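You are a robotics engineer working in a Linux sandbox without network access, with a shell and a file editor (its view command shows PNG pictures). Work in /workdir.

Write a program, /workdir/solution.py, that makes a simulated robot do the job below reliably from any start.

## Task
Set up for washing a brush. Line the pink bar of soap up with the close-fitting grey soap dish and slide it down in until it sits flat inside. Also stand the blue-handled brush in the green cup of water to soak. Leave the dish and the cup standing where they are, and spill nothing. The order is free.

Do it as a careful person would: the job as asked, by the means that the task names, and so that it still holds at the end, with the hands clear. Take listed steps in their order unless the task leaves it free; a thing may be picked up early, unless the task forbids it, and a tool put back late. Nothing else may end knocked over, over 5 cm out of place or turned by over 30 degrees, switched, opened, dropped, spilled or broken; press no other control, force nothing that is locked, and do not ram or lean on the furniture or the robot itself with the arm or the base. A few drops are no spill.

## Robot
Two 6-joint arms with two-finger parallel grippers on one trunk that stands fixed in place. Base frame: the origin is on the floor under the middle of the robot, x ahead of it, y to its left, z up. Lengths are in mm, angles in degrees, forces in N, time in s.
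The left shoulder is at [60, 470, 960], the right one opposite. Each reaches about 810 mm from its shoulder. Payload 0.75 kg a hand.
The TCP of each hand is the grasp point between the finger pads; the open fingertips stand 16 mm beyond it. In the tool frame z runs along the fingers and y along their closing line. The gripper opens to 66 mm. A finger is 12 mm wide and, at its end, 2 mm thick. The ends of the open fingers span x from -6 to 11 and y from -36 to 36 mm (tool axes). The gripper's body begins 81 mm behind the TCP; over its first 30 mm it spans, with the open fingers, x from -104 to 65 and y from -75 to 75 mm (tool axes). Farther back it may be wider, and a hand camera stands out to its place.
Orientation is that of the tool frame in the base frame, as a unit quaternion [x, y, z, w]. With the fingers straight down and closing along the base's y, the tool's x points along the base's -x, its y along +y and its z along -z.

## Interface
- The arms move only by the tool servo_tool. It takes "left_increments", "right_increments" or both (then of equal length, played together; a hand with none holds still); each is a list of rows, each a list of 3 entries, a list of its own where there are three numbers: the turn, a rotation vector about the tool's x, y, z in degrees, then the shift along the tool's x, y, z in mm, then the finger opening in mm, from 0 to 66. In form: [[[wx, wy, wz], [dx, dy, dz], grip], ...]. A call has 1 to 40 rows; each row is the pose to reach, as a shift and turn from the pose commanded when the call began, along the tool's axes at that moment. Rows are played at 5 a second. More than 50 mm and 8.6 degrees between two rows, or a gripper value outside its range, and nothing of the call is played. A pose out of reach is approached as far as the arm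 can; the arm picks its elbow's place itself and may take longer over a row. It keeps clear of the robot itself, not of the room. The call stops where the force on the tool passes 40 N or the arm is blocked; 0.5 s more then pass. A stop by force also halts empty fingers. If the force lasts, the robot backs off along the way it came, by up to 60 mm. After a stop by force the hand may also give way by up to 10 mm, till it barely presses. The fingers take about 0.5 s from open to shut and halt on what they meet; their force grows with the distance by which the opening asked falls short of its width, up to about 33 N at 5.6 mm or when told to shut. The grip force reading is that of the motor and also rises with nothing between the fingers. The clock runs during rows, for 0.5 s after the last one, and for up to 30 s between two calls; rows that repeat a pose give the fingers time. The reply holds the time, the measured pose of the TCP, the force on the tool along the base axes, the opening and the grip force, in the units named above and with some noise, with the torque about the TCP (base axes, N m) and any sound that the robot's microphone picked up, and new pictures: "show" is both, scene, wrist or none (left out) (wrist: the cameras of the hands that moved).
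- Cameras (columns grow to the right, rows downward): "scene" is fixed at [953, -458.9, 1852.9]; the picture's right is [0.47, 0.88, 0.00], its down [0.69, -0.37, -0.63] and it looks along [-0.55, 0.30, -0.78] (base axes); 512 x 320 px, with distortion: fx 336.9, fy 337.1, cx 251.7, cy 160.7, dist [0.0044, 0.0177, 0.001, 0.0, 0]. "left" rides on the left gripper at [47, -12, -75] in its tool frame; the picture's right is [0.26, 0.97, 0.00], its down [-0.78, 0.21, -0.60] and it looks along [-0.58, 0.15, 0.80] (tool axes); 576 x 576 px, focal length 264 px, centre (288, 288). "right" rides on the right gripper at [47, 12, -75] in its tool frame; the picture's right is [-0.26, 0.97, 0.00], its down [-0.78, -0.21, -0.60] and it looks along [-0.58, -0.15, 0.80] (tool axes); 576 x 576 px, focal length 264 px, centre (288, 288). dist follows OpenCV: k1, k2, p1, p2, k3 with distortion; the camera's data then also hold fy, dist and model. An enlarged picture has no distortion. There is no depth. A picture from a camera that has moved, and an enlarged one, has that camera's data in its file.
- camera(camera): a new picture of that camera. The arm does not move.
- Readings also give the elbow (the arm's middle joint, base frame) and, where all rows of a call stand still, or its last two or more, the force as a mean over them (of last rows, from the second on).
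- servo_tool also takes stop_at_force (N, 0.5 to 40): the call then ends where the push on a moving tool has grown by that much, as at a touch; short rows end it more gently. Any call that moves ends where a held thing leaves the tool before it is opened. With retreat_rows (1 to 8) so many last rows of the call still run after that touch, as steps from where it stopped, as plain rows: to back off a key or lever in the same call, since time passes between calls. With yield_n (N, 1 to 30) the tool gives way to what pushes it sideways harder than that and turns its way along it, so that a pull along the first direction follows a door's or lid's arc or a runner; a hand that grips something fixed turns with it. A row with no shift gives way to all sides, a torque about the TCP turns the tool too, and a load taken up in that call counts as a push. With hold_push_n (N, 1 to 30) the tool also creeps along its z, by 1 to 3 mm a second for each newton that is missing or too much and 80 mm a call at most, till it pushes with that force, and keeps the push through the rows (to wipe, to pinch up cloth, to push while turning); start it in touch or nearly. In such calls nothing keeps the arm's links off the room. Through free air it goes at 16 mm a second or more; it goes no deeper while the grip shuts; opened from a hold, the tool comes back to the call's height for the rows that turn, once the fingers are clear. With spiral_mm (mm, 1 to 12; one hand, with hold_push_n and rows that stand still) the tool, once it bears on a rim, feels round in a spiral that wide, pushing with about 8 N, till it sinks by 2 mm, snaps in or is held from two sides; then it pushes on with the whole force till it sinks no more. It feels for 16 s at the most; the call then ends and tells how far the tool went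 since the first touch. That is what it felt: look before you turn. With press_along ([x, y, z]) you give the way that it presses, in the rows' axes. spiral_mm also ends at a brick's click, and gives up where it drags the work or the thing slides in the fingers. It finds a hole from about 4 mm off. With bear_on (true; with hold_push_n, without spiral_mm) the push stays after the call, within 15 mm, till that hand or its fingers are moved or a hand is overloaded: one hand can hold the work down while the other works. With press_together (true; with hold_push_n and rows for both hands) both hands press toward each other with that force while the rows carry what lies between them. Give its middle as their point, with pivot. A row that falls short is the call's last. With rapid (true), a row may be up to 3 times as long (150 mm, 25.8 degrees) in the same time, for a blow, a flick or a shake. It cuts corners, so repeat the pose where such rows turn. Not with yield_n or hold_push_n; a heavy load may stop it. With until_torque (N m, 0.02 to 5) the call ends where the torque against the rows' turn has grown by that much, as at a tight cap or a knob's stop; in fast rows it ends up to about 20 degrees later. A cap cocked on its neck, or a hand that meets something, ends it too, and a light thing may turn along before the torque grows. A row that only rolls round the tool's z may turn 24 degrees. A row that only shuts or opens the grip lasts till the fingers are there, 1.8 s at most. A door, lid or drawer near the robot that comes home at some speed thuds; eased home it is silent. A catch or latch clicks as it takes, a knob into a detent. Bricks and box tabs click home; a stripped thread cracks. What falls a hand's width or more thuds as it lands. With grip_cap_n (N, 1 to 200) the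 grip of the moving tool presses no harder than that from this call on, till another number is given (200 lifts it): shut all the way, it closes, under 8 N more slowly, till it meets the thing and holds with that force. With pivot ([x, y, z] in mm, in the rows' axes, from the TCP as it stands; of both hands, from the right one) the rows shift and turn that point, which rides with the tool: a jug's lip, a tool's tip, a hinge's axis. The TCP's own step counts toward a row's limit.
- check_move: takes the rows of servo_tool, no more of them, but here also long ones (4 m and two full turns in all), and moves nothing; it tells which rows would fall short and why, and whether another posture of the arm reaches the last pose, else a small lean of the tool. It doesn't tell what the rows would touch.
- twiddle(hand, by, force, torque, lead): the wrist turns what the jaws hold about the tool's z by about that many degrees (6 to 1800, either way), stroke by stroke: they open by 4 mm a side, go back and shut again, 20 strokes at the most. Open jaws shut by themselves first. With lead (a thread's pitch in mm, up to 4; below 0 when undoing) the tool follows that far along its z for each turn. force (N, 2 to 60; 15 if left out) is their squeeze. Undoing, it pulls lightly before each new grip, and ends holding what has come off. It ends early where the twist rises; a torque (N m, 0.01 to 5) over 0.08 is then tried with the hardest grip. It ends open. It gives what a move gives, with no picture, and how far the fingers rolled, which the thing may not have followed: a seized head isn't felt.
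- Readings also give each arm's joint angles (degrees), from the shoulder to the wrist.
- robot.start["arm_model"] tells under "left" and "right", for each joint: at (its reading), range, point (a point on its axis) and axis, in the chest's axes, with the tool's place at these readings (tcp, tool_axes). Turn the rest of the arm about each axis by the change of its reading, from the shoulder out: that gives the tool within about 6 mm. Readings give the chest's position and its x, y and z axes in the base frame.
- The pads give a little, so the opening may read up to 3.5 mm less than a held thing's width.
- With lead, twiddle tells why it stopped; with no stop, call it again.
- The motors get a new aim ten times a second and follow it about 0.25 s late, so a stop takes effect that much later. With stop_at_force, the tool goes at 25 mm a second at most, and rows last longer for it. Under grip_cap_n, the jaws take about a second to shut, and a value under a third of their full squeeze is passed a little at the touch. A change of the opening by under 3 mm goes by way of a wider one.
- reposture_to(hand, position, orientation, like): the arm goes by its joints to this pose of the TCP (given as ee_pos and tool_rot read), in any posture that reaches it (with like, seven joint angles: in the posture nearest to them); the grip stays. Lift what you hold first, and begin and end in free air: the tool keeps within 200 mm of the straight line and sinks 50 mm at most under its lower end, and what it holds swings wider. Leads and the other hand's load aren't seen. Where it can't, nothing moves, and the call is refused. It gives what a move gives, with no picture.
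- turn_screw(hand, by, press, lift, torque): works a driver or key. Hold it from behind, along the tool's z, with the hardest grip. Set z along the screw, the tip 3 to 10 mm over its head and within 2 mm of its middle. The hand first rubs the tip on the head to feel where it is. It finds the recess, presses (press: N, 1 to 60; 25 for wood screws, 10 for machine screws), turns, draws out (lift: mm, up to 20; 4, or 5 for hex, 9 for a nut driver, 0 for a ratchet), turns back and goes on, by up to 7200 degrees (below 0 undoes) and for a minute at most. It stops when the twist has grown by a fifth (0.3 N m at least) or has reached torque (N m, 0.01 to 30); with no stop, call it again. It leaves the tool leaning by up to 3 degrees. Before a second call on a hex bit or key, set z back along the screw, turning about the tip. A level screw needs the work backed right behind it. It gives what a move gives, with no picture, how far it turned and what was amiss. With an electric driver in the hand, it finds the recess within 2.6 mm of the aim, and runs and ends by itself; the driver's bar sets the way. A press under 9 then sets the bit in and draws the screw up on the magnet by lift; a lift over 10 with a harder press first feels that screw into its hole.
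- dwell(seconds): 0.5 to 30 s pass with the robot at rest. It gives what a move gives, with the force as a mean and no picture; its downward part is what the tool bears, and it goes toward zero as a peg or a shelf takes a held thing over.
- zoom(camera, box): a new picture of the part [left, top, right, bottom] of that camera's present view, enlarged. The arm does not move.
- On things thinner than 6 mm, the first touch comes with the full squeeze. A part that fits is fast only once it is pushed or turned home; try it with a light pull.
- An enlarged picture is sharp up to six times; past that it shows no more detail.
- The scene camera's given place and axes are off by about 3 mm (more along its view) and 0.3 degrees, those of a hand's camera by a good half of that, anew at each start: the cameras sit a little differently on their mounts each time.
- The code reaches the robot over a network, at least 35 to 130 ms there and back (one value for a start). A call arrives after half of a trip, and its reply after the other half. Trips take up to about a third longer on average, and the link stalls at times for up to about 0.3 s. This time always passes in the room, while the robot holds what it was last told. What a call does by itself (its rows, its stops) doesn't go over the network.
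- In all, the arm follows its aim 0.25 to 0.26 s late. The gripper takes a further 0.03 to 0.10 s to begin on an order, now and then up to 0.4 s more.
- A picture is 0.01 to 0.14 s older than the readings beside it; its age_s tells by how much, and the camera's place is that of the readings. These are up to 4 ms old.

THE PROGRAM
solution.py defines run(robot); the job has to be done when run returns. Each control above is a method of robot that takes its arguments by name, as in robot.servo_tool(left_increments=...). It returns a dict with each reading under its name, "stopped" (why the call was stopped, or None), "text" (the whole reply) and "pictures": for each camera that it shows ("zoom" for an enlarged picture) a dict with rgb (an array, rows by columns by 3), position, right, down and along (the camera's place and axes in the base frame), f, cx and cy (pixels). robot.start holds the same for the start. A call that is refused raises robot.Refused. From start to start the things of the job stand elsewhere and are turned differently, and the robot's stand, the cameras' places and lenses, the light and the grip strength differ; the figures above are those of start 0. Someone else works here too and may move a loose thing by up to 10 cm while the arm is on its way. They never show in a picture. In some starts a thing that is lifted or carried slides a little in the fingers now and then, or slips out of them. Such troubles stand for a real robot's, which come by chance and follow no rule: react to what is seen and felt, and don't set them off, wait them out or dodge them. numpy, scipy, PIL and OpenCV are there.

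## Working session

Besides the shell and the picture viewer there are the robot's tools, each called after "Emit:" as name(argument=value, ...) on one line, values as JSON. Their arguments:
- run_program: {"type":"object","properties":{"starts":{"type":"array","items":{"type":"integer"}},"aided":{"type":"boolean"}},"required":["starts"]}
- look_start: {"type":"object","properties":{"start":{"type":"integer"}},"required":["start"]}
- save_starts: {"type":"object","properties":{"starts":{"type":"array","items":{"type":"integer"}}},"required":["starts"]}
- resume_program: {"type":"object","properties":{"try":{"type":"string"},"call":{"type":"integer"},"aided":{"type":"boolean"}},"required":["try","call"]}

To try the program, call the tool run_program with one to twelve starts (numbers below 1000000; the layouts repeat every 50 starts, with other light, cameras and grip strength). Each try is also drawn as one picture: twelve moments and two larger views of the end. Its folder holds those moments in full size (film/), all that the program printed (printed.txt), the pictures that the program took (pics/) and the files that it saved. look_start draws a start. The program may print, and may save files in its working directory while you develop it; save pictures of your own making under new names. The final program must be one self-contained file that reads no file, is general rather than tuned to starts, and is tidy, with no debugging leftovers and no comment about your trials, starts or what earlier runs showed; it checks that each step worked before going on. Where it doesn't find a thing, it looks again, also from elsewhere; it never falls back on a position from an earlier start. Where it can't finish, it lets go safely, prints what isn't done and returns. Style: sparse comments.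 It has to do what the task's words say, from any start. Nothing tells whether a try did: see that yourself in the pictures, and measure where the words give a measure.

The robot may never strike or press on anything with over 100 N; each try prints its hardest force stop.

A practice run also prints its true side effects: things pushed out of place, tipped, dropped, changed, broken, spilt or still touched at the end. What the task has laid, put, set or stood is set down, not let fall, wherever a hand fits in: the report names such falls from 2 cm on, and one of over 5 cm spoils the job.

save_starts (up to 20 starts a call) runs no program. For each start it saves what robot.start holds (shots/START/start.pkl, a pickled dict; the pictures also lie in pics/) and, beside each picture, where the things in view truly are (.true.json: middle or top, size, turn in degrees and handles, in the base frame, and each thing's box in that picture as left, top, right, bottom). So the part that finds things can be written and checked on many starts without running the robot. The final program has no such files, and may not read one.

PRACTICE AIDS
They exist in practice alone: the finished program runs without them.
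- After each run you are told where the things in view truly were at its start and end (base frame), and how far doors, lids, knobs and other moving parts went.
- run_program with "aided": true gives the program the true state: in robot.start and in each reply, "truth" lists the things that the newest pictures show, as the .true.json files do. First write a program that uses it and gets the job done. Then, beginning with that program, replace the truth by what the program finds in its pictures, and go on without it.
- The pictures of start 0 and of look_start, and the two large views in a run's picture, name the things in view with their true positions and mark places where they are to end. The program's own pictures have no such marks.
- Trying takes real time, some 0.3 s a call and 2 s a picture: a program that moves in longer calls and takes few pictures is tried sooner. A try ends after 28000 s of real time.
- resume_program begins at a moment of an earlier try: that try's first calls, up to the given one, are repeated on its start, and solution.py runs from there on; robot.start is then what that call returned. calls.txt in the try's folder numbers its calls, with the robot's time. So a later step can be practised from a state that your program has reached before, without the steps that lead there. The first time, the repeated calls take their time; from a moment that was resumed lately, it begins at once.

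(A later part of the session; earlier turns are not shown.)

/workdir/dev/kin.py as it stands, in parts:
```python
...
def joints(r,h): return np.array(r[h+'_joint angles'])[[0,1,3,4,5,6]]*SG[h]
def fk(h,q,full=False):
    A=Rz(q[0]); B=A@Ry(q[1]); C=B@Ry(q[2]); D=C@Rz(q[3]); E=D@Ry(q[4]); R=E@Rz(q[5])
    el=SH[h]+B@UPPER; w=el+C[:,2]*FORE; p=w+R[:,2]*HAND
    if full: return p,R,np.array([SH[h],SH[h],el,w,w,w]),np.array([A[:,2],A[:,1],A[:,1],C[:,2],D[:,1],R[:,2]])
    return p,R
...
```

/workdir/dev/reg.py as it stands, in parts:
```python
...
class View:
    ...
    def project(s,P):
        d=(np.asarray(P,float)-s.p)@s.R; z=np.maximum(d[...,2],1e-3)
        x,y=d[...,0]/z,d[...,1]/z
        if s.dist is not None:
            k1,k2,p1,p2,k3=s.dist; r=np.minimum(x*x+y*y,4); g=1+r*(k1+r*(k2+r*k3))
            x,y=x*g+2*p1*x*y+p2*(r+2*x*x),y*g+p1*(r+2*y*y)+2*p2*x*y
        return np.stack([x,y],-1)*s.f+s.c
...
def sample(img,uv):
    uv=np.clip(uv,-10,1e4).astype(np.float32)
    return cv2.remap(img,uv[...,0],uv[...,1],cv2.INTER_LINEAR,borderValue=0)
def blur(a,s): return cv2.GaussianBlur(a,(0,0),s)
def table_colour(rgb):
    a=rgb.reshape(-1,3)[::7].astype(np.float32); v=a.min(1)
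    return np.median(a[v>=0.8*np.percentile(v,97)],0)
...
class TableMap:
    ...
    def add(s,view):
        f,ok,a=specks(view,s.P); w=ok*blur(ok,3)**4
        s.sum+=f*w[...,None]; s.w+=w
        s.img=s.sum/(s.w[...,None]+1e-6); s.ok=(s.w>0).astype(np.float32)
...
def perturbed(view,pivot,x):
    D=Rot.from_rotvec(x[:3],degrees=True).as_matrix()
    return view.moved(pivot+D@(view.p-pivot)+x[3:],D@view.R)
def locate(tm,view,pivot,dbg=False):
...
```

Emit:
run_program(starts=[10,63], aided=true)

```text
start 10: the program ran to its end; ended at 212 s after 186 calls; force stops 0; side effects: none; picture: runs/006_start10/film.png
truly, at the start (base frame, mm): brush soap middle [394.0, -358.0, 875.0], turned 84.0 degrees; soap dish top [437.0, -177.0, 870.0], turned 137.0 degrees; blue flat brush middle [364.0, 51.0, 866.0], turned -71.0 degrees; mixing cup middle [522.0, 223.0, 910.0], turned -81.0 degrees; blue flat brush bristles middle [398.0, -49.0, 864.0], turned to 0.4 degrees (shut 0.0, open 55.0); soap dish middle [437.0, -177.0, 872.0], turned 137.0 degrees
truly, at the end (base frame, mm): brush soap middle [394.0, -358.0, 875.0], turned 84.0 degrees; soap dish top [437.0, -177.0, 870.0], turned 137.0 degrees; blue flat brush middle [364.0, 51.0, 866.0], turned -71.0 degrees; mixing cup middle [522.0, 223.0, 910.0], turned -81.0 degrees; soap dish middle [437.0, -177.0, 872.0], turned 137.0 degrees; wide flat brush middle [620.0, -548.0, 866.0], turned 83.0 degrees; wide flat brush bristles middle [633.0, -434.0, 866.0], turned to 0.6 degrees (shut 0.0, open 55.0)
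truly, parts that move: blue flat brush bristles turns from 0 (shut) to 55 (open) degrees: 0.4 at the start, 0.4 to 0.4 on the way, 0.4 at the end; wide flat brush bristles turns from 0 (shut) to 55 (open) degrees: 0.6 at the start, 0.6 to 0.6 on the way, 0.6 at the end; mist bottle button slides from 0 (shut) to 6 (open) mm: -0 at the start, -0 to -0 on the way, -0 at the end
right [10.   4.6 94.   0.  81.5 -0. ] [10.3, 6.7, 0.0, 93.7, 0.0, 81.8, 0.3] 1.7 None [436.0, -402.0, 997.4] [ 434.22694614 -404.01369249 1010.        ]
right [15.  34.9 51.7  0.  93.4 40. ] [14.9, 35.0, 0.0, 53.0, -0.1, 93.0, 39.6] 27.1 None [560.3, -337.4, 982.9] [ 562.28142967 -335.41409655  990.        ]
right [  2.5  40.4  44.3 -21.8  58.6 -13.7] [2.6, 40.8, 0.0, 45.2, -21.4, 59.0, -13.4] 52.5 None [716.4, -502.6, 1017.6] [ 719.09549294 -504.54173112 1030.        ]
right [ -5.   11.8  98.5   0.  -15.3   0. ] [-5.0, 14.3, 0.0, 98.3, -1.5, -14.8, 1.2] 78.8 None [664.4, -521.8, 1092.8] [ 657.71681886 -522.29344565 1120.        ]
left [-10.    4.6  94.   -0.   81.5   0. ] [9.7, 4.7, 0.0, 93.7, 0.2, 82.0, -0.3] 107.5 None [433.8, 405.3, 1010.5] [ 434.22694614  404.01369249 1010.        ]
left [-15.   34.9  51.7  -0.   93.4  40. ] [14.9, 35.2, 0.0, 52.5, -0.1, 93.5, -39.6] 132.9 None [560.0, 337.5, 983.1] [562.28142967 335.41409655 990.        ]
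left [  8.5  40.4  44.3 -21.8  58.6 -13.7] [-8.4, 40.7, 0.0, 45.2, 21.4, 59.0, 13.5] 158.1 None [716.4, 504.0, 1018.3] [ 719.09549294  504.54173112 1030.        ]
left [  5.   11.8  98.5   0.  -15.3   0. ] [-5.2, 14.3, 0.0, 98.3, -0.7, -14.7, 0.7] 184.3 None [664.0, 524.7, 1094.0] [ 657.71681886  522.29344565 1120.        ]

start 63: the program ran to its end; ended at 222 s after 186 calls; force stops 0; side effects: none; picture: runs/006_start63/film.png
truly, at the start (base frame, mm): brush soap middle [502.0, -192.0, 875.0], turned -74.0 degrees; soap dish top [538.0, -3.0, 870.0], turned 81.0 degrees; blue flat brush middle [343.0, 200.0, 866.0], turned -101.0 degrees; mixing cup middle [439.0, 368.0, 910.0], turned -159.0 degrees; blue flat brush bristles middle [323.0, 97.0, 864.0], turned to 0.4 degrees (shut 0.0, open 55.0); soap dish middle [538.0, -3.0, 872.0], turned 81.0 degrees; wide flat brush middle [620.0, -498.0, 866.0], turned 83.0 degrees
truly, at the end (base frame, mm): brush soap middle [502.0, -192.0, 875.0], turned -74.0 degrees; soap dish top [538.0, -3.0, 870.0], turned 81.0 degrees; blue flat brush middle [343.0, 200.0, 866.0], turned -101.0 degrees; mixing cup middle [439.0, 368.0, 910.0], turned -159.0 degrees; wide flat brush middle [620.0, -498.0, 866.0], turned 83.0 degrees; wide flat brush bristles middle [633.0, -384.0, 866.0], turned to 0.6 degrees (shut 0.0, open 55.0)
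truly, parts that move: blue flat brush bristles turns from 0 (shut) to 55 (open) degrees: 0.4 at the start, 0.4 to 0.4 on the way, 0.4 at the end; wide flat brush bristles turns from 0 (shut) to 55 (open) degrees: 0.6 at the start, 0.6 to 0.6 on the way, 0.6 at the end; mist bottle button slides from 0 (shut) to 6 (open) mm: -0 at the start, -0 to -0 on the way, -0 at the end
right [10.   4.6 94.   0.  81.5 -0. ] [10.0, 4.5, 0.0, 94.1, -0.2, 81.7, 0.2] 1.3 None [432.8, -404.9, 1009.6] [ 434.22694614 -404.01369249 1010.        ]
right [15.  34.9 51.7  0.  93.4 40. ] [14.9, 35.1, 0.0, 52.7, 0.0, 93.1, 39.8] 28.2 None [560.7, -336.9, 982.8] [ 562.28142967 -335.41409655  990.        ]
right [  2.5  40.4  44.3 -21.8  58.6 -13.7] [2.6, 40.7, 0.0, 45.3, -21.5, 58.9, -13.4] 54.8 None [716.3, -502.6, 1017.8] [ 719.09549294 -504.54173112 1030.        ]
right [ -5.   11.8  98.5   0.  -15.3   0. ] [-4.8, 14.1, 0.0, 98.3, 0.0, -14.5, -0.3] 82.3 None [663.9, -520.9, 1093.8] [ 657.71681886 -522.29344565 1120.        ]
left [-10.    4.6  94.   -0.   81.5   0. ] [10.2, 5.8, 0.0, 93.7, 0.0, 82.0, 0.3] 112.8 None [434.6, 402.9, 1003.0] [ 434.22694614  404.01369249 1010.        ]
left [-15.   34.9  51.7  -0.   93.4  40. ] [14.8, 35.3, 0.0, 52.3, -0.1, 93.6, -39.7] 139.6 None [560.8, 337.6, 983.0] [562.28142967 335.41409655 990.        ]
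left [  8.5  40.4  44.3 -21.8  58.6 -13.7] [-8.4, 40.5, 0.0, 45.7, 21.5, 58.6, 13.2] 166.3 None [716.0, 503.8, 1018.5] [ 719.09549294  504.54173112 1030.        ]
left [  5.   11.8  98.5   0.  -15.3   0. ] [-5.2, 14.2, 0.0, 98.2, 0.1, -14.4, 0.1] 193.7 None [664.2, 524.6, 1094.3] [ 657.71681886  522.29344565 1120.        ]
```

```bash
cd /workdir && python3 -c "import matplotlib; print(matplotlib.__version__)"; cat > dev/t2.py <<'E'
import pickle,numpy as np,sys
np.set_printoptions(precision=2,suppress=True,linewidth=220,floatmode='fixed')
exec(open('dev/base0.py').read()); exec(open('dev/kin.py').read())
out=pickle.load(open(sys.argv[1]+'/id.pkl','rb'))
for h,qc,r,st in out[:int(sys.argv[2])]:
    q=joints(r,h); p,R,pts,axs=fk(h,q,True)
    F=np.array(r[h+'_wrist_force']); T=np.array(r[h+'_torque'])
    tau=np.array([np.cross(a,(p-o)/1000)@F+a@T for o,a in zip(pts,axs)])
    print(h[0],f'{st:>5}',q-qc,' tau',tau,' F',F)
E
python3 dev/t2.py runs/006_start10 92
```

```text
r   rep [ 0.30  2.12 -0.26 -0.00  0.35  0.30]  tau [ 0.21 -0.74 -5.78  0.12 -3.40  0.04]  F [18.40  4.00  4.60]
r   0.4 [-0.10  1.62  0.24 -0.20 -0.25 -0.20]  tau [ 0.05  0.83 -1.72 -0.06 -1.75 -0.05]  F [ 8.10  1.50 -1.60]
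r   0.4 [-0.10  1.22  0.64 -0.20 -0.15 -0.40]  tau [-0.13  1.89  2.29 -0.23  0.31 -0.05]  F [-3.20 -1.10 -6.10]
r   0.4 [-0.20  0.82  0.84 -0.10 -0.15 -0.10]  tau [-0.23  2.07  4.40 -0.29  1.66 -0.09]  F [-10.00  -2.90  -7.40]
r   0.4 [-0.20  0.42  1.04 -0.10 -0.35 -0.30]  tau [-0.32  1.73  4.76 -0.37  2.13 -0.05]  F [-12.10  -3.60  -6.70]
r   0.4 [-0.00  0.12  0.84 -0.30 -0.15 -0.30]  tau [-0.11  1.30  5.42 -0.34  2.94 -0.06]  F [-15.50  -4.00  -5.70]
r   0.4 [-0.20  0.02  0.84  0.00 -0.15 -0.20]  tau [-0.10  1.04  5.05 -0.24  2.79 -0.03]  F [-15.00  -3.90  -5.10]
r  -0.4 [0.10 0.52 0.44 0.10 0.25 0.10]  tau [0.30 0.69 2.69 0.25 1.56 0.07]  F [-7.70 -0.80 -2.50]
r  -0.4 [0.20 0.92 0.04 0.00 0.45 0.30]  tau [ 0.22 -0.68 -1.70  0.33 -0.53  0.05]  F [4.30 1.70 3.20]
r  -0.4 [-0.00  1.32 -0.16  0.10  0.35  0.10]  tau [-0.21 -1.47 -4.72  0.10 -2.28  0.05]  F [13.00  2.30  6.00]
r  -0.4 [ 0.10  1.72  0.04  0.20 -0.05  0.20]  tau [ 0.29 -0.44 -4.87  0.34 -2.99  0.04]  F [15.90  4.10  3.40]
r  -0.4 [ 0.20  2.02 -0.26 -0.00  0.35  0.40]  tau [ 0.26 -0.21 -4.30  0.30 -2.86  0.01]  F [14.40  3.50  2.20]
r  -0.4 [ 0.20  2.12 -0.06 -0.00  0.15  0.10]  tau [ 0.36 -0.48 -5.70  0.37 -3.49  0.06]  F [18.70  4.50  3.90]
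r  -0.4 [ 0.10  2.12 -0.16  0.10  0.25  0.10]  tau [ 0.11  0.10 -5.17  0.15 -3.40  0.07]  F [18.50  3.60  2.50]
r  -0.4 [ 0.00  2.12 -0.16  0.30  0.25  0.10]  tau [ 0.42 -0.56 -5.42  0.36 -3.20  0.04]  F [17.50  4.00  4.20]
r  -0.4 [ 0.10  1.92  0.04  0.20  0.05 -0.10]  tau [ 0.19 -0.22 -5.18  0.19 -3.23  0.03]  F [17.60  3.20  3.30]
r  -0.4 [ 0.20  2.22 -0.16 -0.10  0.15  0.20]  tau [ 0.36 -0.40 -5.56  0.22 -3.37  0.01]  F [18.40  3.50  3.90]
r     3 [-0.20  0.02  0.94  0.00 -0.25 -0.20]  tau [ 0.14  1.34  5.45 -0.17  2.83 -0.02]  F [-15.70  -3.00  -6.20]
r    -3 [ 0.30  2.22 -0.26  0.00  0.45  0.30]  tau [ 0.02 -0.60 -5.79  0.10 -3.42  0.08]  F [18.80  2.90  4.50]
r     1 [-0.30  1.22  0.74  0.00 -0.15 -0.40]  tau [-0.51  1.79  1.73 -0.41  0.00 -0.09]  F [-1.20 -1.80 -5.60]
r     1 [-0.10  0.22  0.84 -0.30 -0.15 -0.50]  tau [-0.63  1.63  5.62 -0.48  2.73 -0.05]  F [-15.10  -4.60  -7.10]
r    -2 [ 0.20  2.12 -0.26  0.10  0.45  0.20]  tau [ 0.45 -0.38 -5.28  0.29 -3.23  0.07]  F [17.40  3.80  3.70]
r     0 [ 0.20  2.12 -0.16  0.10  0.35  0.20]  tau [ 0.33 -0.26 -4.52  0.29 -2.76  0.12]  F [15.10  3.30  3.10]
r   rep [-0.10  0.09  1.31 -0.10 -0.40 -0.40]  tau [-0.01  3.55  7.30 -0.12  5.00 -0.07]  F [-25.80  -7.00  -8.60]
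r   0.4 [ 0.00  0.19  1.11 -0.40 -0.40 -0.30]  tau [-0.30  2.45  6.49 -0.23  4.89 -0.02]  F [-24.90  -7.50  -6.30]
r   0.4 [-0.20  0.19  1.01  0.00 -0.20 -0.60]  tau [ 0.33  3.17  7.19 -0.05  5.14 -0.05]  F [-26.90  -7.10  -7.90]
r   0.4 [-0.10  0.19  1.11 -0.30 -0.40  0.00]  tau [-0.61  3.24  7.31 -0.42  5.25 -0.03]  F [-26.80  -9.20  -7.90]
r   0.4 [-0.20  0.49  0.71  0.10 -0.10 -0.20]  tau [ 0.04  2.65  5.78 -0.07  4.21 -0.10]  F [-21.20  -6.60  -6.10]
r   0.4 [-0.10  0.29  0.91 -0.20 -0.20 -0.20]  tau [-0.13  3.47  7.37 -0.28  5.25  0.03]  F [-27.10  -8.80  -8.20]
r   0.4 [ 0.00  0.29  0.81  0.00 -0.30 -0.20]  tau [ 0.79  3.46  7.34  0.03  5.28 -0.03]  F [-27.40  -7.50  -8.00]
r  -0.4 [ 0.00  0.79  0.31  0.40  0.20 -0.10]  tau [0.11 1.45 3.14 0.08 2.36 0.05]  F [-11.50  -3.40  -3.10]
r  -0.4 [0.00 1.19 0.11 0.20 0.20 0.00]  tau [-0.01 -0.91 -1.40  0.16 -0.83  0.04]  F [4.60 1.50 2.10]
r  -0.4 [0.10 1.59 0.21 0.30 0.00 0.00]  tau [ 0.33 -2.52 -5.61  0.33 -4.03  0.03]  F [21.00  7.10  5.90]
r  -0.4 [0.10 1.99 0.01 0.30 0.20 0.10]  tau [ 0.14  1.03 -0.19  0.16 -0.93 -0.00]  F [ 3.10  1.20 -2.40]
r  -0.4 [ 0.20  2.39 -0.19  0.10  0.30  0.20]  tau [-0.11 -2.56 -6.94  0.11 -5.32  0.06]  F [27.60  7.70  6.00]
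r  -0.4 [ 0.10  2.59  0.31  0.20 -0.20  0.20]  tau [ 0.22 -2.01 -7.35  0.18 -5.99  0.02]  F [30.70  8.80  4.80]
r  -0.4 [0.10 2.79 0.01 0.30 0.20 0.20]  tau [ 0.17 -2.14 -7.53  0.20 -6.10  0.04]  F [31.20  8.60  5.10]
r  -0.4 [0.00 2.79 0.11 0.40 0.10 0.20]  tau [ 0.35 -2.47 -7.74  0.24 -6.08  0.05]  F [31.10  8.60  5.80]
r  -0.4 [ 0.00  2.79  0.11  0.40  0.00 -0.00]  tau [ 0.07 -1.86 -7.11  0.13 -5.78  0.05]  F [29.80  7.40  4.70]
r  -0.4 [0.10 2.79 0.01 0.00 0.20 0.10]  tau [-0.12 -0.16 -3.93  0.02 -3.78 -0.00]  F [18.50  4.00  0.70]
r     3 [-0.10  0.39  0.71 -0.10 -0.10 -0.20]  tau [ 0.04  0.64  2.28 -0.11  1.97  0.06]  F [-9.20 -2.60 -1.40]
r    -3 [ 0.20  2.79 -0.19  0.10  0.30 -0.00]  tau [ 0.04 -1.65 -6.16  0.07 -4.98  0.03]  F [25.70  6.10  4.30]
r     1 [ 0.00  1.69  0.71 -0.30 -0.20 -0.30]  tau [ 0.04  2.43  2.10 -0.06  0.62 -0.03]  F [-3.70 -0.90 -5.00]
r     1 [-0.10  0.69  0.71 -0.10  0.00 -0.40]  tau [-0.80  3.52  7.18 -0.48  4.94 -0.01]  F [-25.30  -8.60  -8.40]
r    -2 [ 0.20  2.69  0.31  0.10 -0.10  0.20]  tau [ 0.68 -1.93 -7.38  0.30 -5.95  0.04]  F [30.50  8.50  5.00]
r     0 [ 0.10  2.59  0.41  0.10 -0.10  0.20]  tau [ 0.77 -1.50 -6.31  0.36 -5.17 -0.00]  F [26.40  7.60  4.00]
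r   rep [0.09 0.40 0.94 0.43 0.45 0.35]  tau [-1.53  2.19  6.41  0.51  5.68  0.12]  F [-29.60  -0.70  -5.60]
r   0.4 [-0.01  0.80  0.24 -0.17  0.45 -0.25]  tau [-1.62  1.65  4.73  0.02  4.13 -0.07]  F [-22.70  -1.50  -4.60]
r   0.4 [-0.11  0.50  0.64 -0.17  0.05 -0.25]  tau [-1.82  2.34  5.70  0.04  4.72 -0.09]  F [-26.20  -1.90  -6.10]
r   0.4 [-0.11  0.60  0.64  0.13  0.25 -0.35]  tau [-2.42  3.90  7.79  0.15  6.17 -0.08]  F [-33.20  -2.90  -8.90]
r   0.4 [-0.21  0.40  0.74  0.13 -0.05 -0.45]  tau [-2.20  3.52  7.56  0.14  6.12 -0.09]  F [-33.40  -2.80  -8.30]
r   0.4 [-0.21  0.10  1.14  0.03 -0.45 -0.25]  tau [-1.42  0.87  3.57 -0.14  3.39 -0.08]  F [-18.40  -1.90  -2.60]
r   0.4 [-0.21  0.30  1.14  0.13 -0.25 -0.45]  tau [-2.43  3.52  7.44  0.04  6.05 -0.08]  F [-32.80  -3.70  -7.90]
r  -0.4 [ 0.09  0.70  0.44  0.53  0.15 -0.25]  tau [-1.13  1.51  3.42  0.21  2.88  0.10]  F [-15.50  -1.60  -3.50]
r  -0.4 [ 0.09  1.20 -0.16  0.43  0.75  0.05]  tau [-0.08  0.59  2.36  0.38  2.30  0.12]  F [-12.10   0.20  -1.50]
r  -0.4 [ 0.19  1.60 -0.36  0.33  0.65  0.25]  tau [ 0.47 -1.61 -2.21  0.03 -1.51  0.10]  F [7.70 0.60 3.10]
r  -0.4 [-0.01  2.10 -0.36  0.63  0.65 -0.45]  tau [ 1.98 -2.78 -5.65 -0.05 -4.51  0.09]  F [24.80  2.40  6.20]
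r  -0.4 [ 0.19  2.50 -0.36  0.43  0.65 -0.25]  tau [ 1.38 -0.99 -4.19  0.03 -3.93  0.09]  F [22.10  1.30  2.90]
r  -0.4 [ 0.09  2.90 -0.16  0.53  0.45 -0.05]  tau [ 3.10 -1.86 -6.95  0.15 -6.26  0.12]  F [36.00  3.20  5.30]
r  -0.4 [ 0.09  3.20 -0.16  0.33  0.35  0.05]  tau [ 2.94 -1.25 -6.59  0.14 -6.14  0.10]  F [36.10  2.60  4.40]
r  -0.4 [ 0.09  3.20 -0.36  0.53  0.75  0.15]  tau [ 2.18 -1.01 -5.91  0.02 -5.58  0.08]  F [32.50  1.30  3.80]
r  -0.4 [ 0.09  3.00  0.14  0.23  0.15 -0.05]  tau [ 2.38 -1.25 -6.82 -0.26 -6.26 -0.01]  F [36.90  1.10  4.70]
r  -0.4 [ 0.09  3.00  0.04  0.43  0.35 -0.05]  tau [ 2.69 -1.93 -7.22 -0.08 -6.31  0.07]  F [36.70  1.30  6.00]
r     3 [-0.11  0.30  1.04 -0.07 -0.05 -0.05]  tau [-2.51  3.37  7.35  0.06  5.98 -0.05]  F [-32.40  -3.10  -8.00]
r    -3 [ 0.09  3.20 -0.36  0.33  0.55 -0.35]  tau [ 3.04 -1.86 -7.17 -0.03 -6.38  0.02]  F [36.90  1.70  5.90]
r     1 [-0.11  2.10  0.94 -0.07 -0.35 -0.45]  tau [-0.08  3.31  2.65  0.23  0.95 -0.11]  F [-4.00 -0.10 -5.70]
r     1 [-0.01  1.00  1.24 -0.47 -0.25  0.05]  tau [-1.62  4.63  6.97  0.35  4.82 -0.08]  F [-25.00  -1.50  -9.30]
r    -2 [0.19 3.10 0.04 0.13 0.25 0.25]  tau [ 2.07 -0.29 -4.68  0.06 -4.57  0.08]  F [27.40  1.10  2.60]
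r     0 [0.19 3.00 0.04 0.13 0.25 0.25]  tau [ 1.47  0.26 -3.90  0.05 -4.01  0.09]  F [24.70  0.40  1.60]
r   rep [-0.00  2.49 -0.19 -1.50  0.50  1.20]  tau [-0.23  3.17 -2.53 -0.07 -0.18 -0.09]  F [20.50 -2.20 -0.10]
r   0.4 [-0.20  2.09  0.51 -0.90 -0.20  0.70]  tau [-0.21  3.31  0.36 -0.07  0.41 -0.08]  F [ 8.90 -1.20 -3.60]
r   0.4 [-0.00  1.69  0.81  1.00 -0.20 -1.00]  tau [-0.29  3.20  3.66 -0.05  1.17 -0.09]  F [-5.00 -0.10 -6.90]
r   0.4 [-0.10  1.29  0.91 -0.40 -0.10 -0.00]  tau [ 0.22  2.07  3.76 -0.04  1.10 -0.03]  F [-8.90  1.00 -5.90]
r   0.4 [-0.10  0.89  0.91  1.40  0.10 -1.50]  tau [-1.03  1.12  4.05  0.06  1.07 -0.04]  F [-13.20  -0.80  -5.30]
r   0.4 [-0.10  0.49  1.01  0.40 -0.20 -0.60]  tau [-0.58 -0.19  3.47 -0.02  0.79 -0.08]  F [-15.00  -0.10  -3.60]
r   0.4 [-0.20  0.29  0.91 -0.60 -0.10  0.60]  tau [-1.05 -0.58  3.72  0.03  0.87 -0.05]  F [-17.30  -0.90  -3.40]
r  -0.4 [-0.00  0.69  0.41 -1.20  0.40  1.00]  tau [ 0.75 -0.70  0.65  0.04  0.08  0.09]  F [-4.90  1.60 -0.10]
r  -0.4 [ 0.10  1.09  0.01  0.30  0.40 -0.30]  tau [ 0.76 -0.55 -2.74  0.01 -0.63  0.08]  F [9.80 0.70 3.70]
r  -0.4 [ 0.30  1.49  0.01  1.40  0.40 -1.40]  tau [-0.67  0.81 -2.42  0.03 -0.46 -0.01]  F [12.60 -2.00  2.00]
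r  -0.4 [ 0.10  1.89  0.11 -0.50  0.10  0.30]  tau [ 0.84  1.65 -2.53  0.02 -0.33  0.09]  F [15.90  0.30  1.40]
r  -0.4 [ 0.20  2.29 -0.29  0.20  0.50 -0.30]  tau [ 0.28  2.17 -2.65 -0.08 -0.36 -0.05]  F [17.90 -1.00  0.90]
r  -0.4 [ 0.30  2.49 -0.19  1.10  0.50 -1.20]  tau [-0.66  3.24 -2.44 -0.05 -0.14 -0.10]  F [20.30 -2.90 -0.20]
r  -0.4 [ 0.10  2.49 -0.09 -0.10  0.60  0.20]  tau [ 0.59  3.11 -2.66  0.03 -0.21  0.08]  F [20.90 -0.90  0.10]
r  -0.4 [ 0.10  2.59 -0.09  0.10  0.20 -0.00]  tau [ 0.52  3.87 -1.80  0.09  0.14  0.13]  F [19.80 -1.00 -1.30]
r  -0.4 [-0.00  2.49 -0.09 -1.40  0.50  1.30]  tau [ 0.59  3.16 -2.21  0.02 -0.12  0.06]  F [19.10 -0.90 -0.40]
r  -0.4 [ 0.30  2.39 -0.19  0.20  0.70 -0.10]  tau [-0.01  3.09 -2.42  0.02 -0.23  0.01]  F [19.50 -2.10 -0.20]
r     3 [-0.20  0.19  0.81 -0.20  0.30  0.20]  tau [-0.36 -0.65  3.74 -0.03  0.86 -0.07]  F [-17.40   0.60  -3.50]
r    -3 [ 0.10  2.49 -0.09  0.00  0.40 -0.20]  tau [ 0.40  2.76 -2.67 -0.01 -0.19  0.02]  F [19.70 -1.50  0.70]
r     1 [-0.20  1.39  1.01 -0.60  0.20  0.30]  tau [-0.85  2.85  3.95 -0.02  1.23 -0.09]  F [-7.10 -0.80 -6.90]
r     1 [-0.10  0.39  0.91  0.20  0.20 -0.30]  tau [-0.91  0.26  4.09 -0.01  1.00 -0.09]  F [-15.90  -0.30  -4.80]
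r    -2 [ 0.10  2.39  0.01 -0.30  0.20  0.30]  tau [-0.40  3.54 -1.89  0.02  0.13 -0.02]  F [18.90 -2.80 -0.70]
r     0 [ 0.10  2.39  0.11 -0.20  0.20  0.30]  tau [ 0.61  3.21 -1.61 -0.14  0.13 -0.09]  F [16.90 -0.90 -0.80]Traceback (most recent call last):
  File "<string>", line 1, in <module>
    import matplotlib; print(matplotlib.__version__)
    ^^^^^^^^^^^^^^^^^
ModuleNotFoundError: No module named 'matplotlib'
```

```bash
cd /workdir && cat > dev/shape.py <<'E'
import sys; sys.path.insert(0,'dev')
from reg import *
np.set_printoptions(precision=2,suppress=True,linewidth=200)
L=pickle.load(open('runs/004_start10/log.pkl','rb'))
tm=TableMap()
V={}
for t,r in L:
    if t.startswith('zoom_'): V[t]=View(r['pictures']['zoom']); tm.add(V[t])
for t,r in L[1:]:
    for h in ('left','right'):
        if h in r['pictures']:
            v=View(r['pictures'][h]); p=np.array(r[h+'_ee_pos']); V[t]=perturbed(v,p,locate(tm,v,p)[0])
pickle.dump({k:(v.pic,v.p,v.R) for k,v in V.items()},open('dev/views10.pkl','wb'))
def ortho(v,c,yaw,z,hx,hy,step=0.2):
    a,b=np.meshgrid(np.arange(-hx,hx,step),np.arange(-hy,hy,step))
    u=np.array([np.cos(np.radians(yaw)),np.sin(np.radians(yaw)),0]); w=np.array([-u[1],u[0],0])
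    P=np.array([c[0],c[1],z])+a[...,None]*u-b[...,None]*w
    im=sample(v.rgb,v.project(P)).copy()
    for x in range(-int(hx)//10*10,int(hx),10):
        for y in range(-int(hy)//10*10,int(hy),10):
            cv2.circle(im,(int((x+hx)/step),int((y+hy)/step)),1 if x%50 or y%50 else 3,(0,255,0),-1)
    return im
A=np.hstack([ortho(V['dish950'],(437,-177),137,884,75,55),ortho(V['zoom_dish'],(437,-177),137,884,75,55)])
B=ortho(V['brush1050'],(364,51),-71,866,150,25); C=ortho(V['brush920'],(364,51),-71,866,150,25); D=ortho(V['zoom_brush'],(364,51),-71,866,150,25)
cv2.imwrite('v.png',np.vstack([A,B,C,D])[...,::-1])
E
python3 dev/shape.py
```

```text
(no output)
```

View /workdir/v.png

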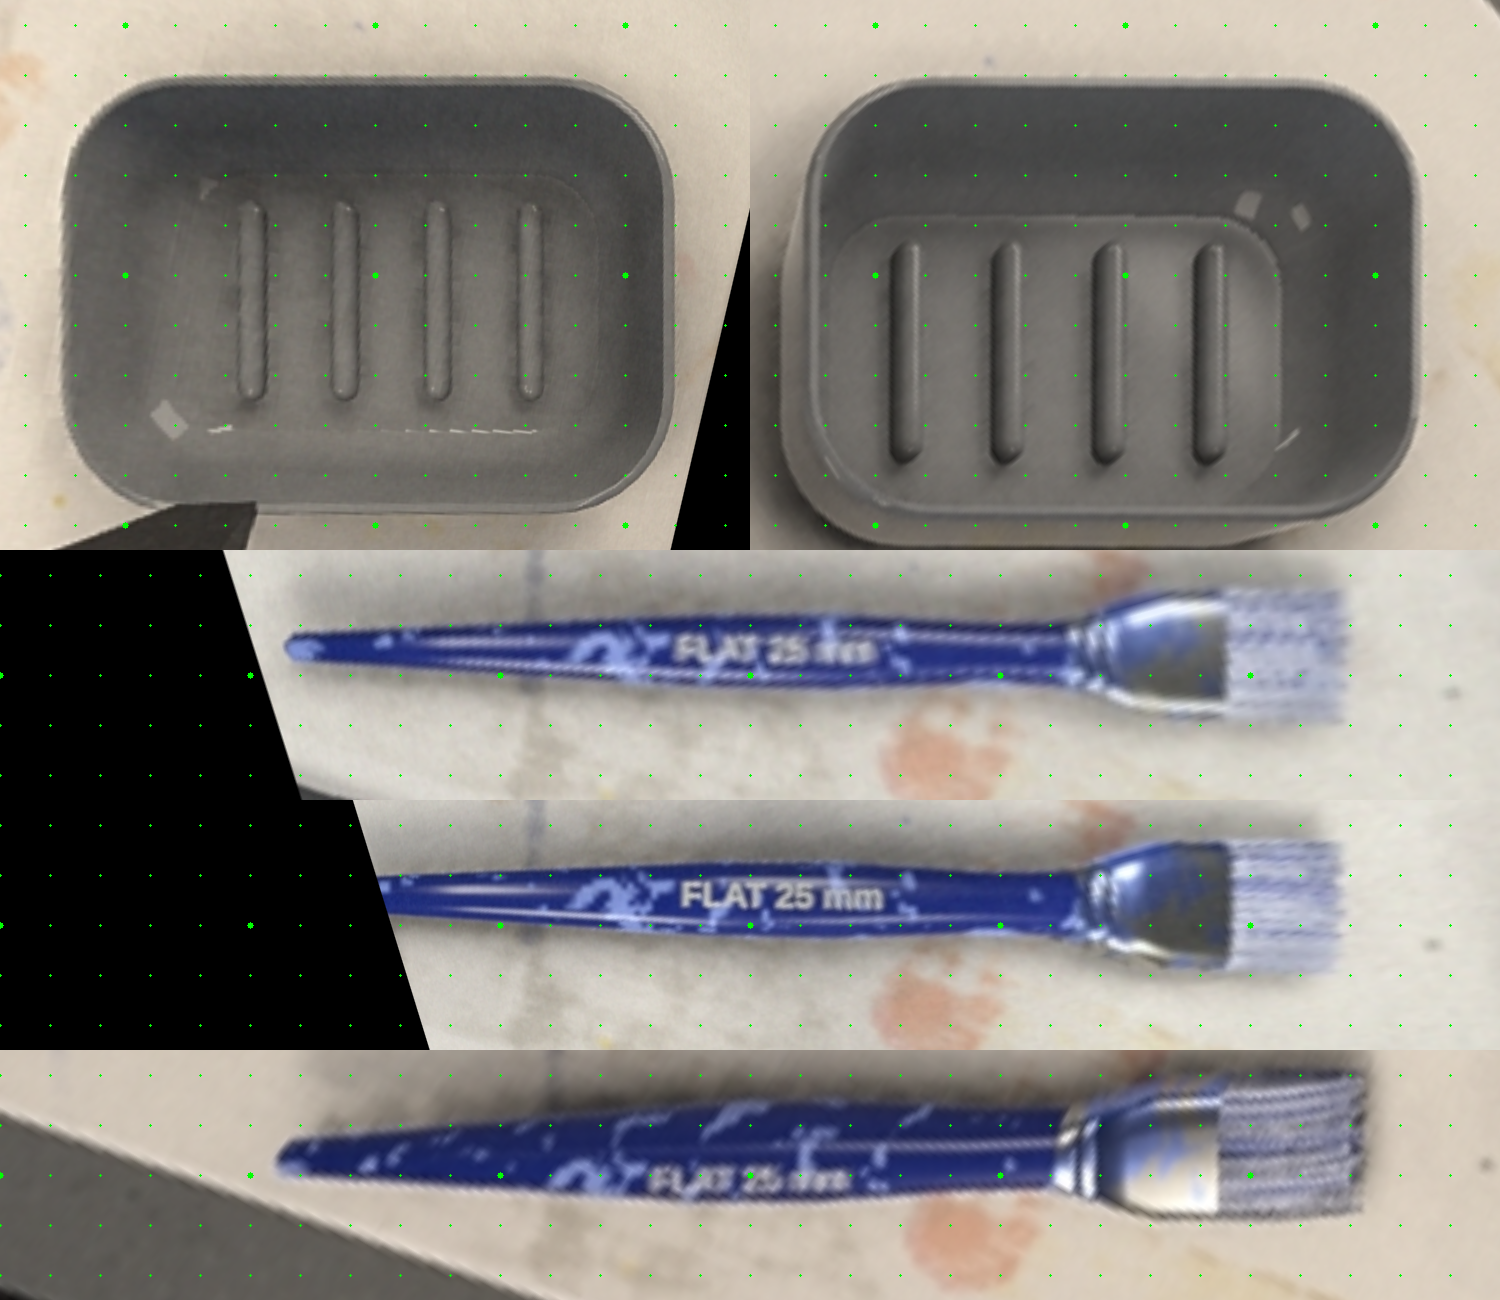

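```bash
cd /workdir && cat > dev/fit0.py <<'E'
import sys; sys.path.insert(0,'dev')
from reg import *
np.set_printoptions(precision=2,suppress=True,linewidth=200)
V={k:View(*v) for k,v in pickle.load(open('dev/views10.pkl','rb')).items()}
def Rz(a):
    c,s=np.cos(np.radians(a)),np.sin(np.radians(a)); return np.array([[c,-s,0],[s,c,0],[0,0,1.]])
sp=lambda v,e:np.sign(v)*np.abs(v)**e
def soap(a,b,c,e1,e2):
    t,p=np.meshgrid(np.linspace(0,2*np.pi,96,endpoint=False)+0.01,np.linspace(-np.pi/2,np.pi/2,33))
    return np.stack([a*sp(np.cos(p),e2)*sp(np.cos(t),e1),b*sp(np.cos(p),e2)*sp(np.sin(t),e1),c*sp(np.sin(p),e2)],-1).reshape(-1,3)
def rr(a,b,r,z):
    t=np.linspace(0,2*np.pi,64,endpoint=False)+np.pi/64
    return np.stack([(a-r)*np.sign(np.cos(t))+r*np.cos(t),(b-r)*np.sign(np.sin(t))+r*np.sin(t),0*t+z],-1)
def outline(uv,n=120):
    h=cv2.convexHull(uv.astype(np.float32),returnPoints=False)[:,0]; a,b=h,np.roll(h,-1)
    seg=uv[b]-uv[a]; l=np.linalg.norm(seg,axis=1); cum=np.r_[0,np.cumsum(l)]
    s=(np.arange(n)+.5)*cum[-1]/n; k=np.searchsorted(cum,s)-1; t=((s-cum[k])/l[k])[:,None]
    nr=np.stack([seg[k,1],-seg[k,0]],1)/l[k,None]; p=uv[a[k]]*(1-t)+uv[b[k]]*t
    nr*=np.sign(((p-p.mean(0))*nr).sum())
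    return a[k],b[k],t,p,nr
def member(v,kind):
    n=(blur(v.rgb.astype(np.float32),0.7)+3)/table_colour(v.rgb)
    if kind=='soap': return np.clip((n[...,0]-n[...,1])/0.25,0,1.5),n
    if kind=='cup': return 1-n[...,0],n
    if kind=='dish': return -np.log(n.mean(2)),n
def edges(m,n,p,nr,reach):
    s=np.arange(-reach,reach+.01,0.5); uv=p[:,None]+s[None,:,None]*nr[:,None]
    pr=sample(m.astype(np.float32),uv); g=(pr[:,:-2]-pr[:,2:]); g2=g*np.exp(-0.5*(s[1:-1]/reach)**2)
    k=np.clip(g2.argmax(1),1,g.shape[1]-2); i=np.arange(len(p))
    d=s[1:-1][k]+0.25*(g[i,k-1]-g[i,k+1])/np.minimum(g[i,k-1]-2*g[i,k]+g[i,k+1],-1e-6)
    d=np.clip(d,-reach,reach)
    e=p+d[:,None]*nr
    out=sample(n.mean(2).astype(np.float32),(e+3*nr)[:,None])[:,0]
    return e,(g[i,k]>0.07)&(out>0.3)
def joint(kind,model,x0,views,free):
    x=np.array(x0,float); mem={k:member(V[k],kind) for k in views}
    for reach in (10,6,3,3,3):
        obs=[]
        for k in views:
            a,b,t,p,nr=outline(V[k].project(model(x))); e,ok=edges(*mem[k],p,nr,reach); obs.append((k,a[ok],b[ok],t[ok],e[ok],nr[ok]))
        def res(y,split=False):
            z=x.copy(); z[free]=y; X=model(z)
            r=[((V[k].project(X[a]*(1-t)+X[b]*t)-e)*nr).sum(1)*np.linalg.norm(X.mean(0)-V[k].p)/V[k].f[0] for k,a,b,t,e,nr in obs]
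            return r if split else np.concatenate(r)
        x[free]=least_squares(res,x[free],loss='cauchy',f_scale=0.5).x
    print(kind,x,[(k,len(r),round(np.mean(r),2),round(np.median(np.abs(r)),2)) for k,r in zip(views,res(x[free],True))])
    ims=[]
    for k,a,b,t,e,nr in obs:
        p=outline(V[k].project(model(x)))[3]; lo=p.min(0)-15; hi=p.max(0)+15; sc=380/(hi-lo).max()
        im=cv2.warpAffine(V[k].rgb,np.array([[sc,0,-lo[0]*sc],[0,sc,-lo[1]*sc]]),(380,380),flags=cv2.INTER_CUBIC)
        for q in (p-lo)*sc: cv2.circle(im,tuple(np.round(q).astype(int)),1,(0,255,255),-1)
        ims.append(im)
    return ims
ims=joint('soap',lambda x:soap(*x[3:8])@Rz(x[2]).T+[x[0],x[1],860+x[5]],[391,-358,84,43,28,15,.5,.6],['zoom_soap','soap1080','soap1000','soap950'],list(range(8)))
ims+=joint('dish',lambda x:np.vstack([rr(x[3],x[4],x[5],x[6]),rr(x[3]-x[7],x[4]-x[7],x[5]-x[7]/2,x[8]),rr(x[3]-x[9],x[4]-x[9],x[5]-x[9]/2,860)])@Rz(x[2]).T+[x[0],x[1],0],[435,-177,137,61,43.5,22,884,7,868,15],['zoom_dish','dish950','dish920','soap950'],[0,1,2,3,4,5,6,7,9])
ims+=joint('cup',lambda x:np.vstack([rr(x[2],x[2],x[2],x[3]),rr(x[4],x[4],x[4],860)])+[x[0],x[1],0],[519,223,36,960,27],['zoom_cup','cup'],list(range(5)))
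ims+=[ims[0]*0]*2
cv2.imwrite('v.png',np.vstack([np.hstack(ims[i:i+4]) for i in (0,4,8)])[...,::-1])
E
python3 dev/fit0.py
```

```text
soap [ 398.05 -355.37   83.73   43.12   27.79   14.45    0.6     0.59] [('zoom_soap', 84, np.float64(0.31), np.float64(0.79)), ('soap1080', 120, np.float64(0.0), np.float64(0.39)), ('soap1000', 120, np.float64(-0.06), np.float64(0.32)), ('soap950', 120, np.float64(-0.15), np.float64(0.32))]
dish [    441.6     -174.68     136.9       61.81      43.33      25.24     882.93 1446537.16     868.         9.51] [('zoom_dish', 0, np.float64(nan), np.float64(nan)), ('dish950', 0, np.float64(nan), np.float64(nan)), ('dish920', 0, np.float64(nan), np.float64(nan)), ('soap950', 0, np.float64(nan), np.float64(nan))]
cup [525.87 223.53  36.73 959.23  28.1 ] [('zoom_cup', 105, np.float64(-0.03), np.float64(0.07)), ('cup', 120, np.float64(0.09), np.float64(0.09))]/workdir/dev/fit0.py:7: RuntimeWarning: divide by zero encountered in power
  sp=lambda v,e:np.sign(v)*np.abs(v)**e
/workdir/dev/fit0.py:7: RuntimeWarning: invalid value encountered in multiply
  sp=lambda v,e:np.sign(v)*np.abs(v)**e
numpy/_core/fromnumeric.py:3860: RuntimeWarning: Mean of empty slice.
  return _methods._mean(a, axis=axis, dtype=dtype,
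numpy/_core/_methods.py:144: RuntimeWarning: invalid value encountered in scalar divide
  ret = ret.dtype.type(ret / rcount)
```

View /workdir/v.png

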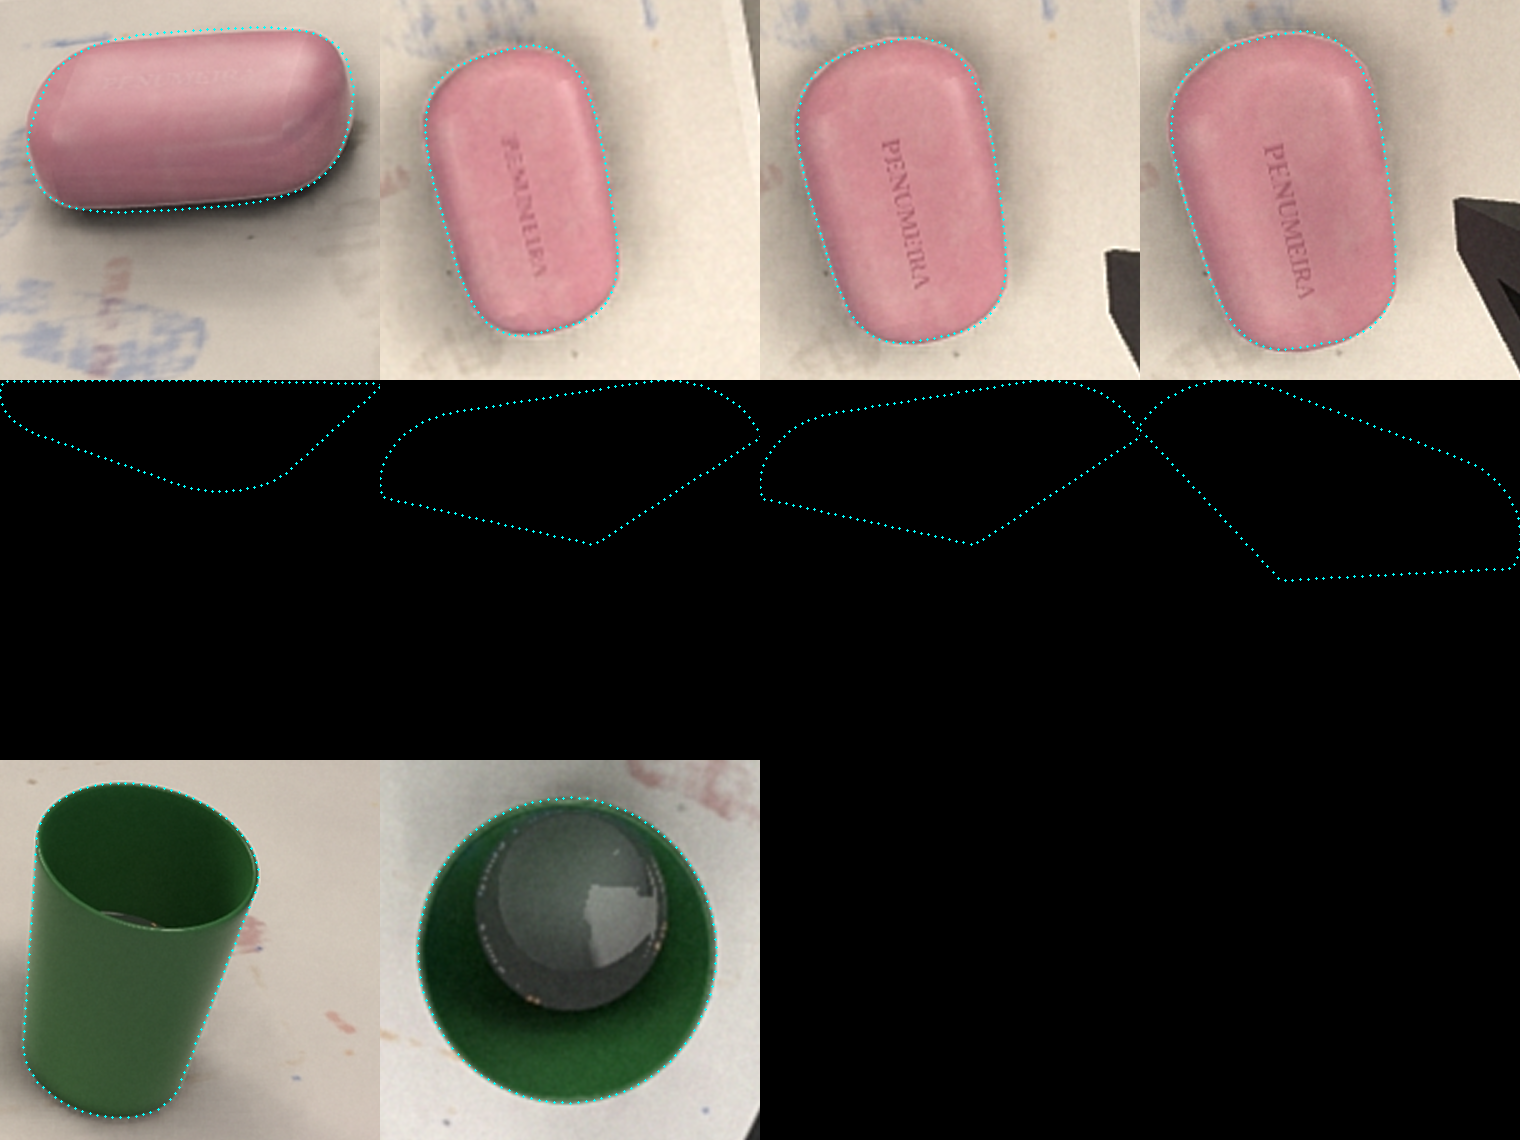

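```bash
cd /workdir && python3 - <<'E'
s=open('dev/fit0.py').read()
s=s[:s.index("ims=joint('soap'")]
s+='''
def rbox(a,b,c,r,e,ez):
    return np.vstack([rr(a-e*(1-np.cos(t)),b-e*(1-np.cos(t)),r-e*(1-np.cos(t)),np.sign(t)*(c-ez)+ez*np.sin(t)) for t in np.linspace(-np.pi/2,np.pi/2,16)])
ims=joint('soap',lambda x:rbox(*x[3:9])@Rz(x[2]).T+[x[0],x[1],860+x[5]],[398,-355,84,43,28,15,20,10,10],['zoom_soap','soap1080','soap1000','soap950'],list(range(9)))
ims+=joint('dish',lambda x:np.vstack([rr(x[3],x[4],x[5],x[6]),rr(x[3]-x[7],x[4]-x[7],x[5]-x[7]/2,x[8]),rr(x[3]-x[9],x[4]-x[9],x[5]-x[9]/2,860)])@Rz(x[2]).T+[x[0],x[1],0],[441,-175,137,61,43.5,22,884,9,868,13],['zoom_dish','dish950','dish920','soap950'],[0,1,2,3,4,5,6,9])
cv2.imwrite('v.png',np.vstack([np.hstack(ims[i:i+4]) for i in (0,4)])[...,::-1])
'''
open('dev/fit0.py','w').write(s)
E
python3 dev/fit0.py
```

```text
soap [ 397.89 -355.88   83.67   43.03   27.22   14.99   22.54   44.64    9.  ] [('zoom_soap', 82, np.float64(0.07), np.float64(0.22)), ('soap1080', 120, np.float64(-0.04), np.float64(0.29)), ('soap1000', 120, np.float64(-0.02), np.float64(0.26)), ('soap950', 120, np.float64(-0.02), np.float64(0.26))]
dish [ 442.1  -175.08  136.85   60.14   43.06   22.41  883.59    9.    868.      6.8 ] [('zoom_dish', 98, np.float64(0.05), np.float64(0.1)), ('dish950', 110, np.float64(0.02), np.float64(0.19)), ('dish920', 108, np.float64(0.03), np.float64(0.12)), ('soap950', 91, np.float64(0.07), np.float64(0.53))]
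```

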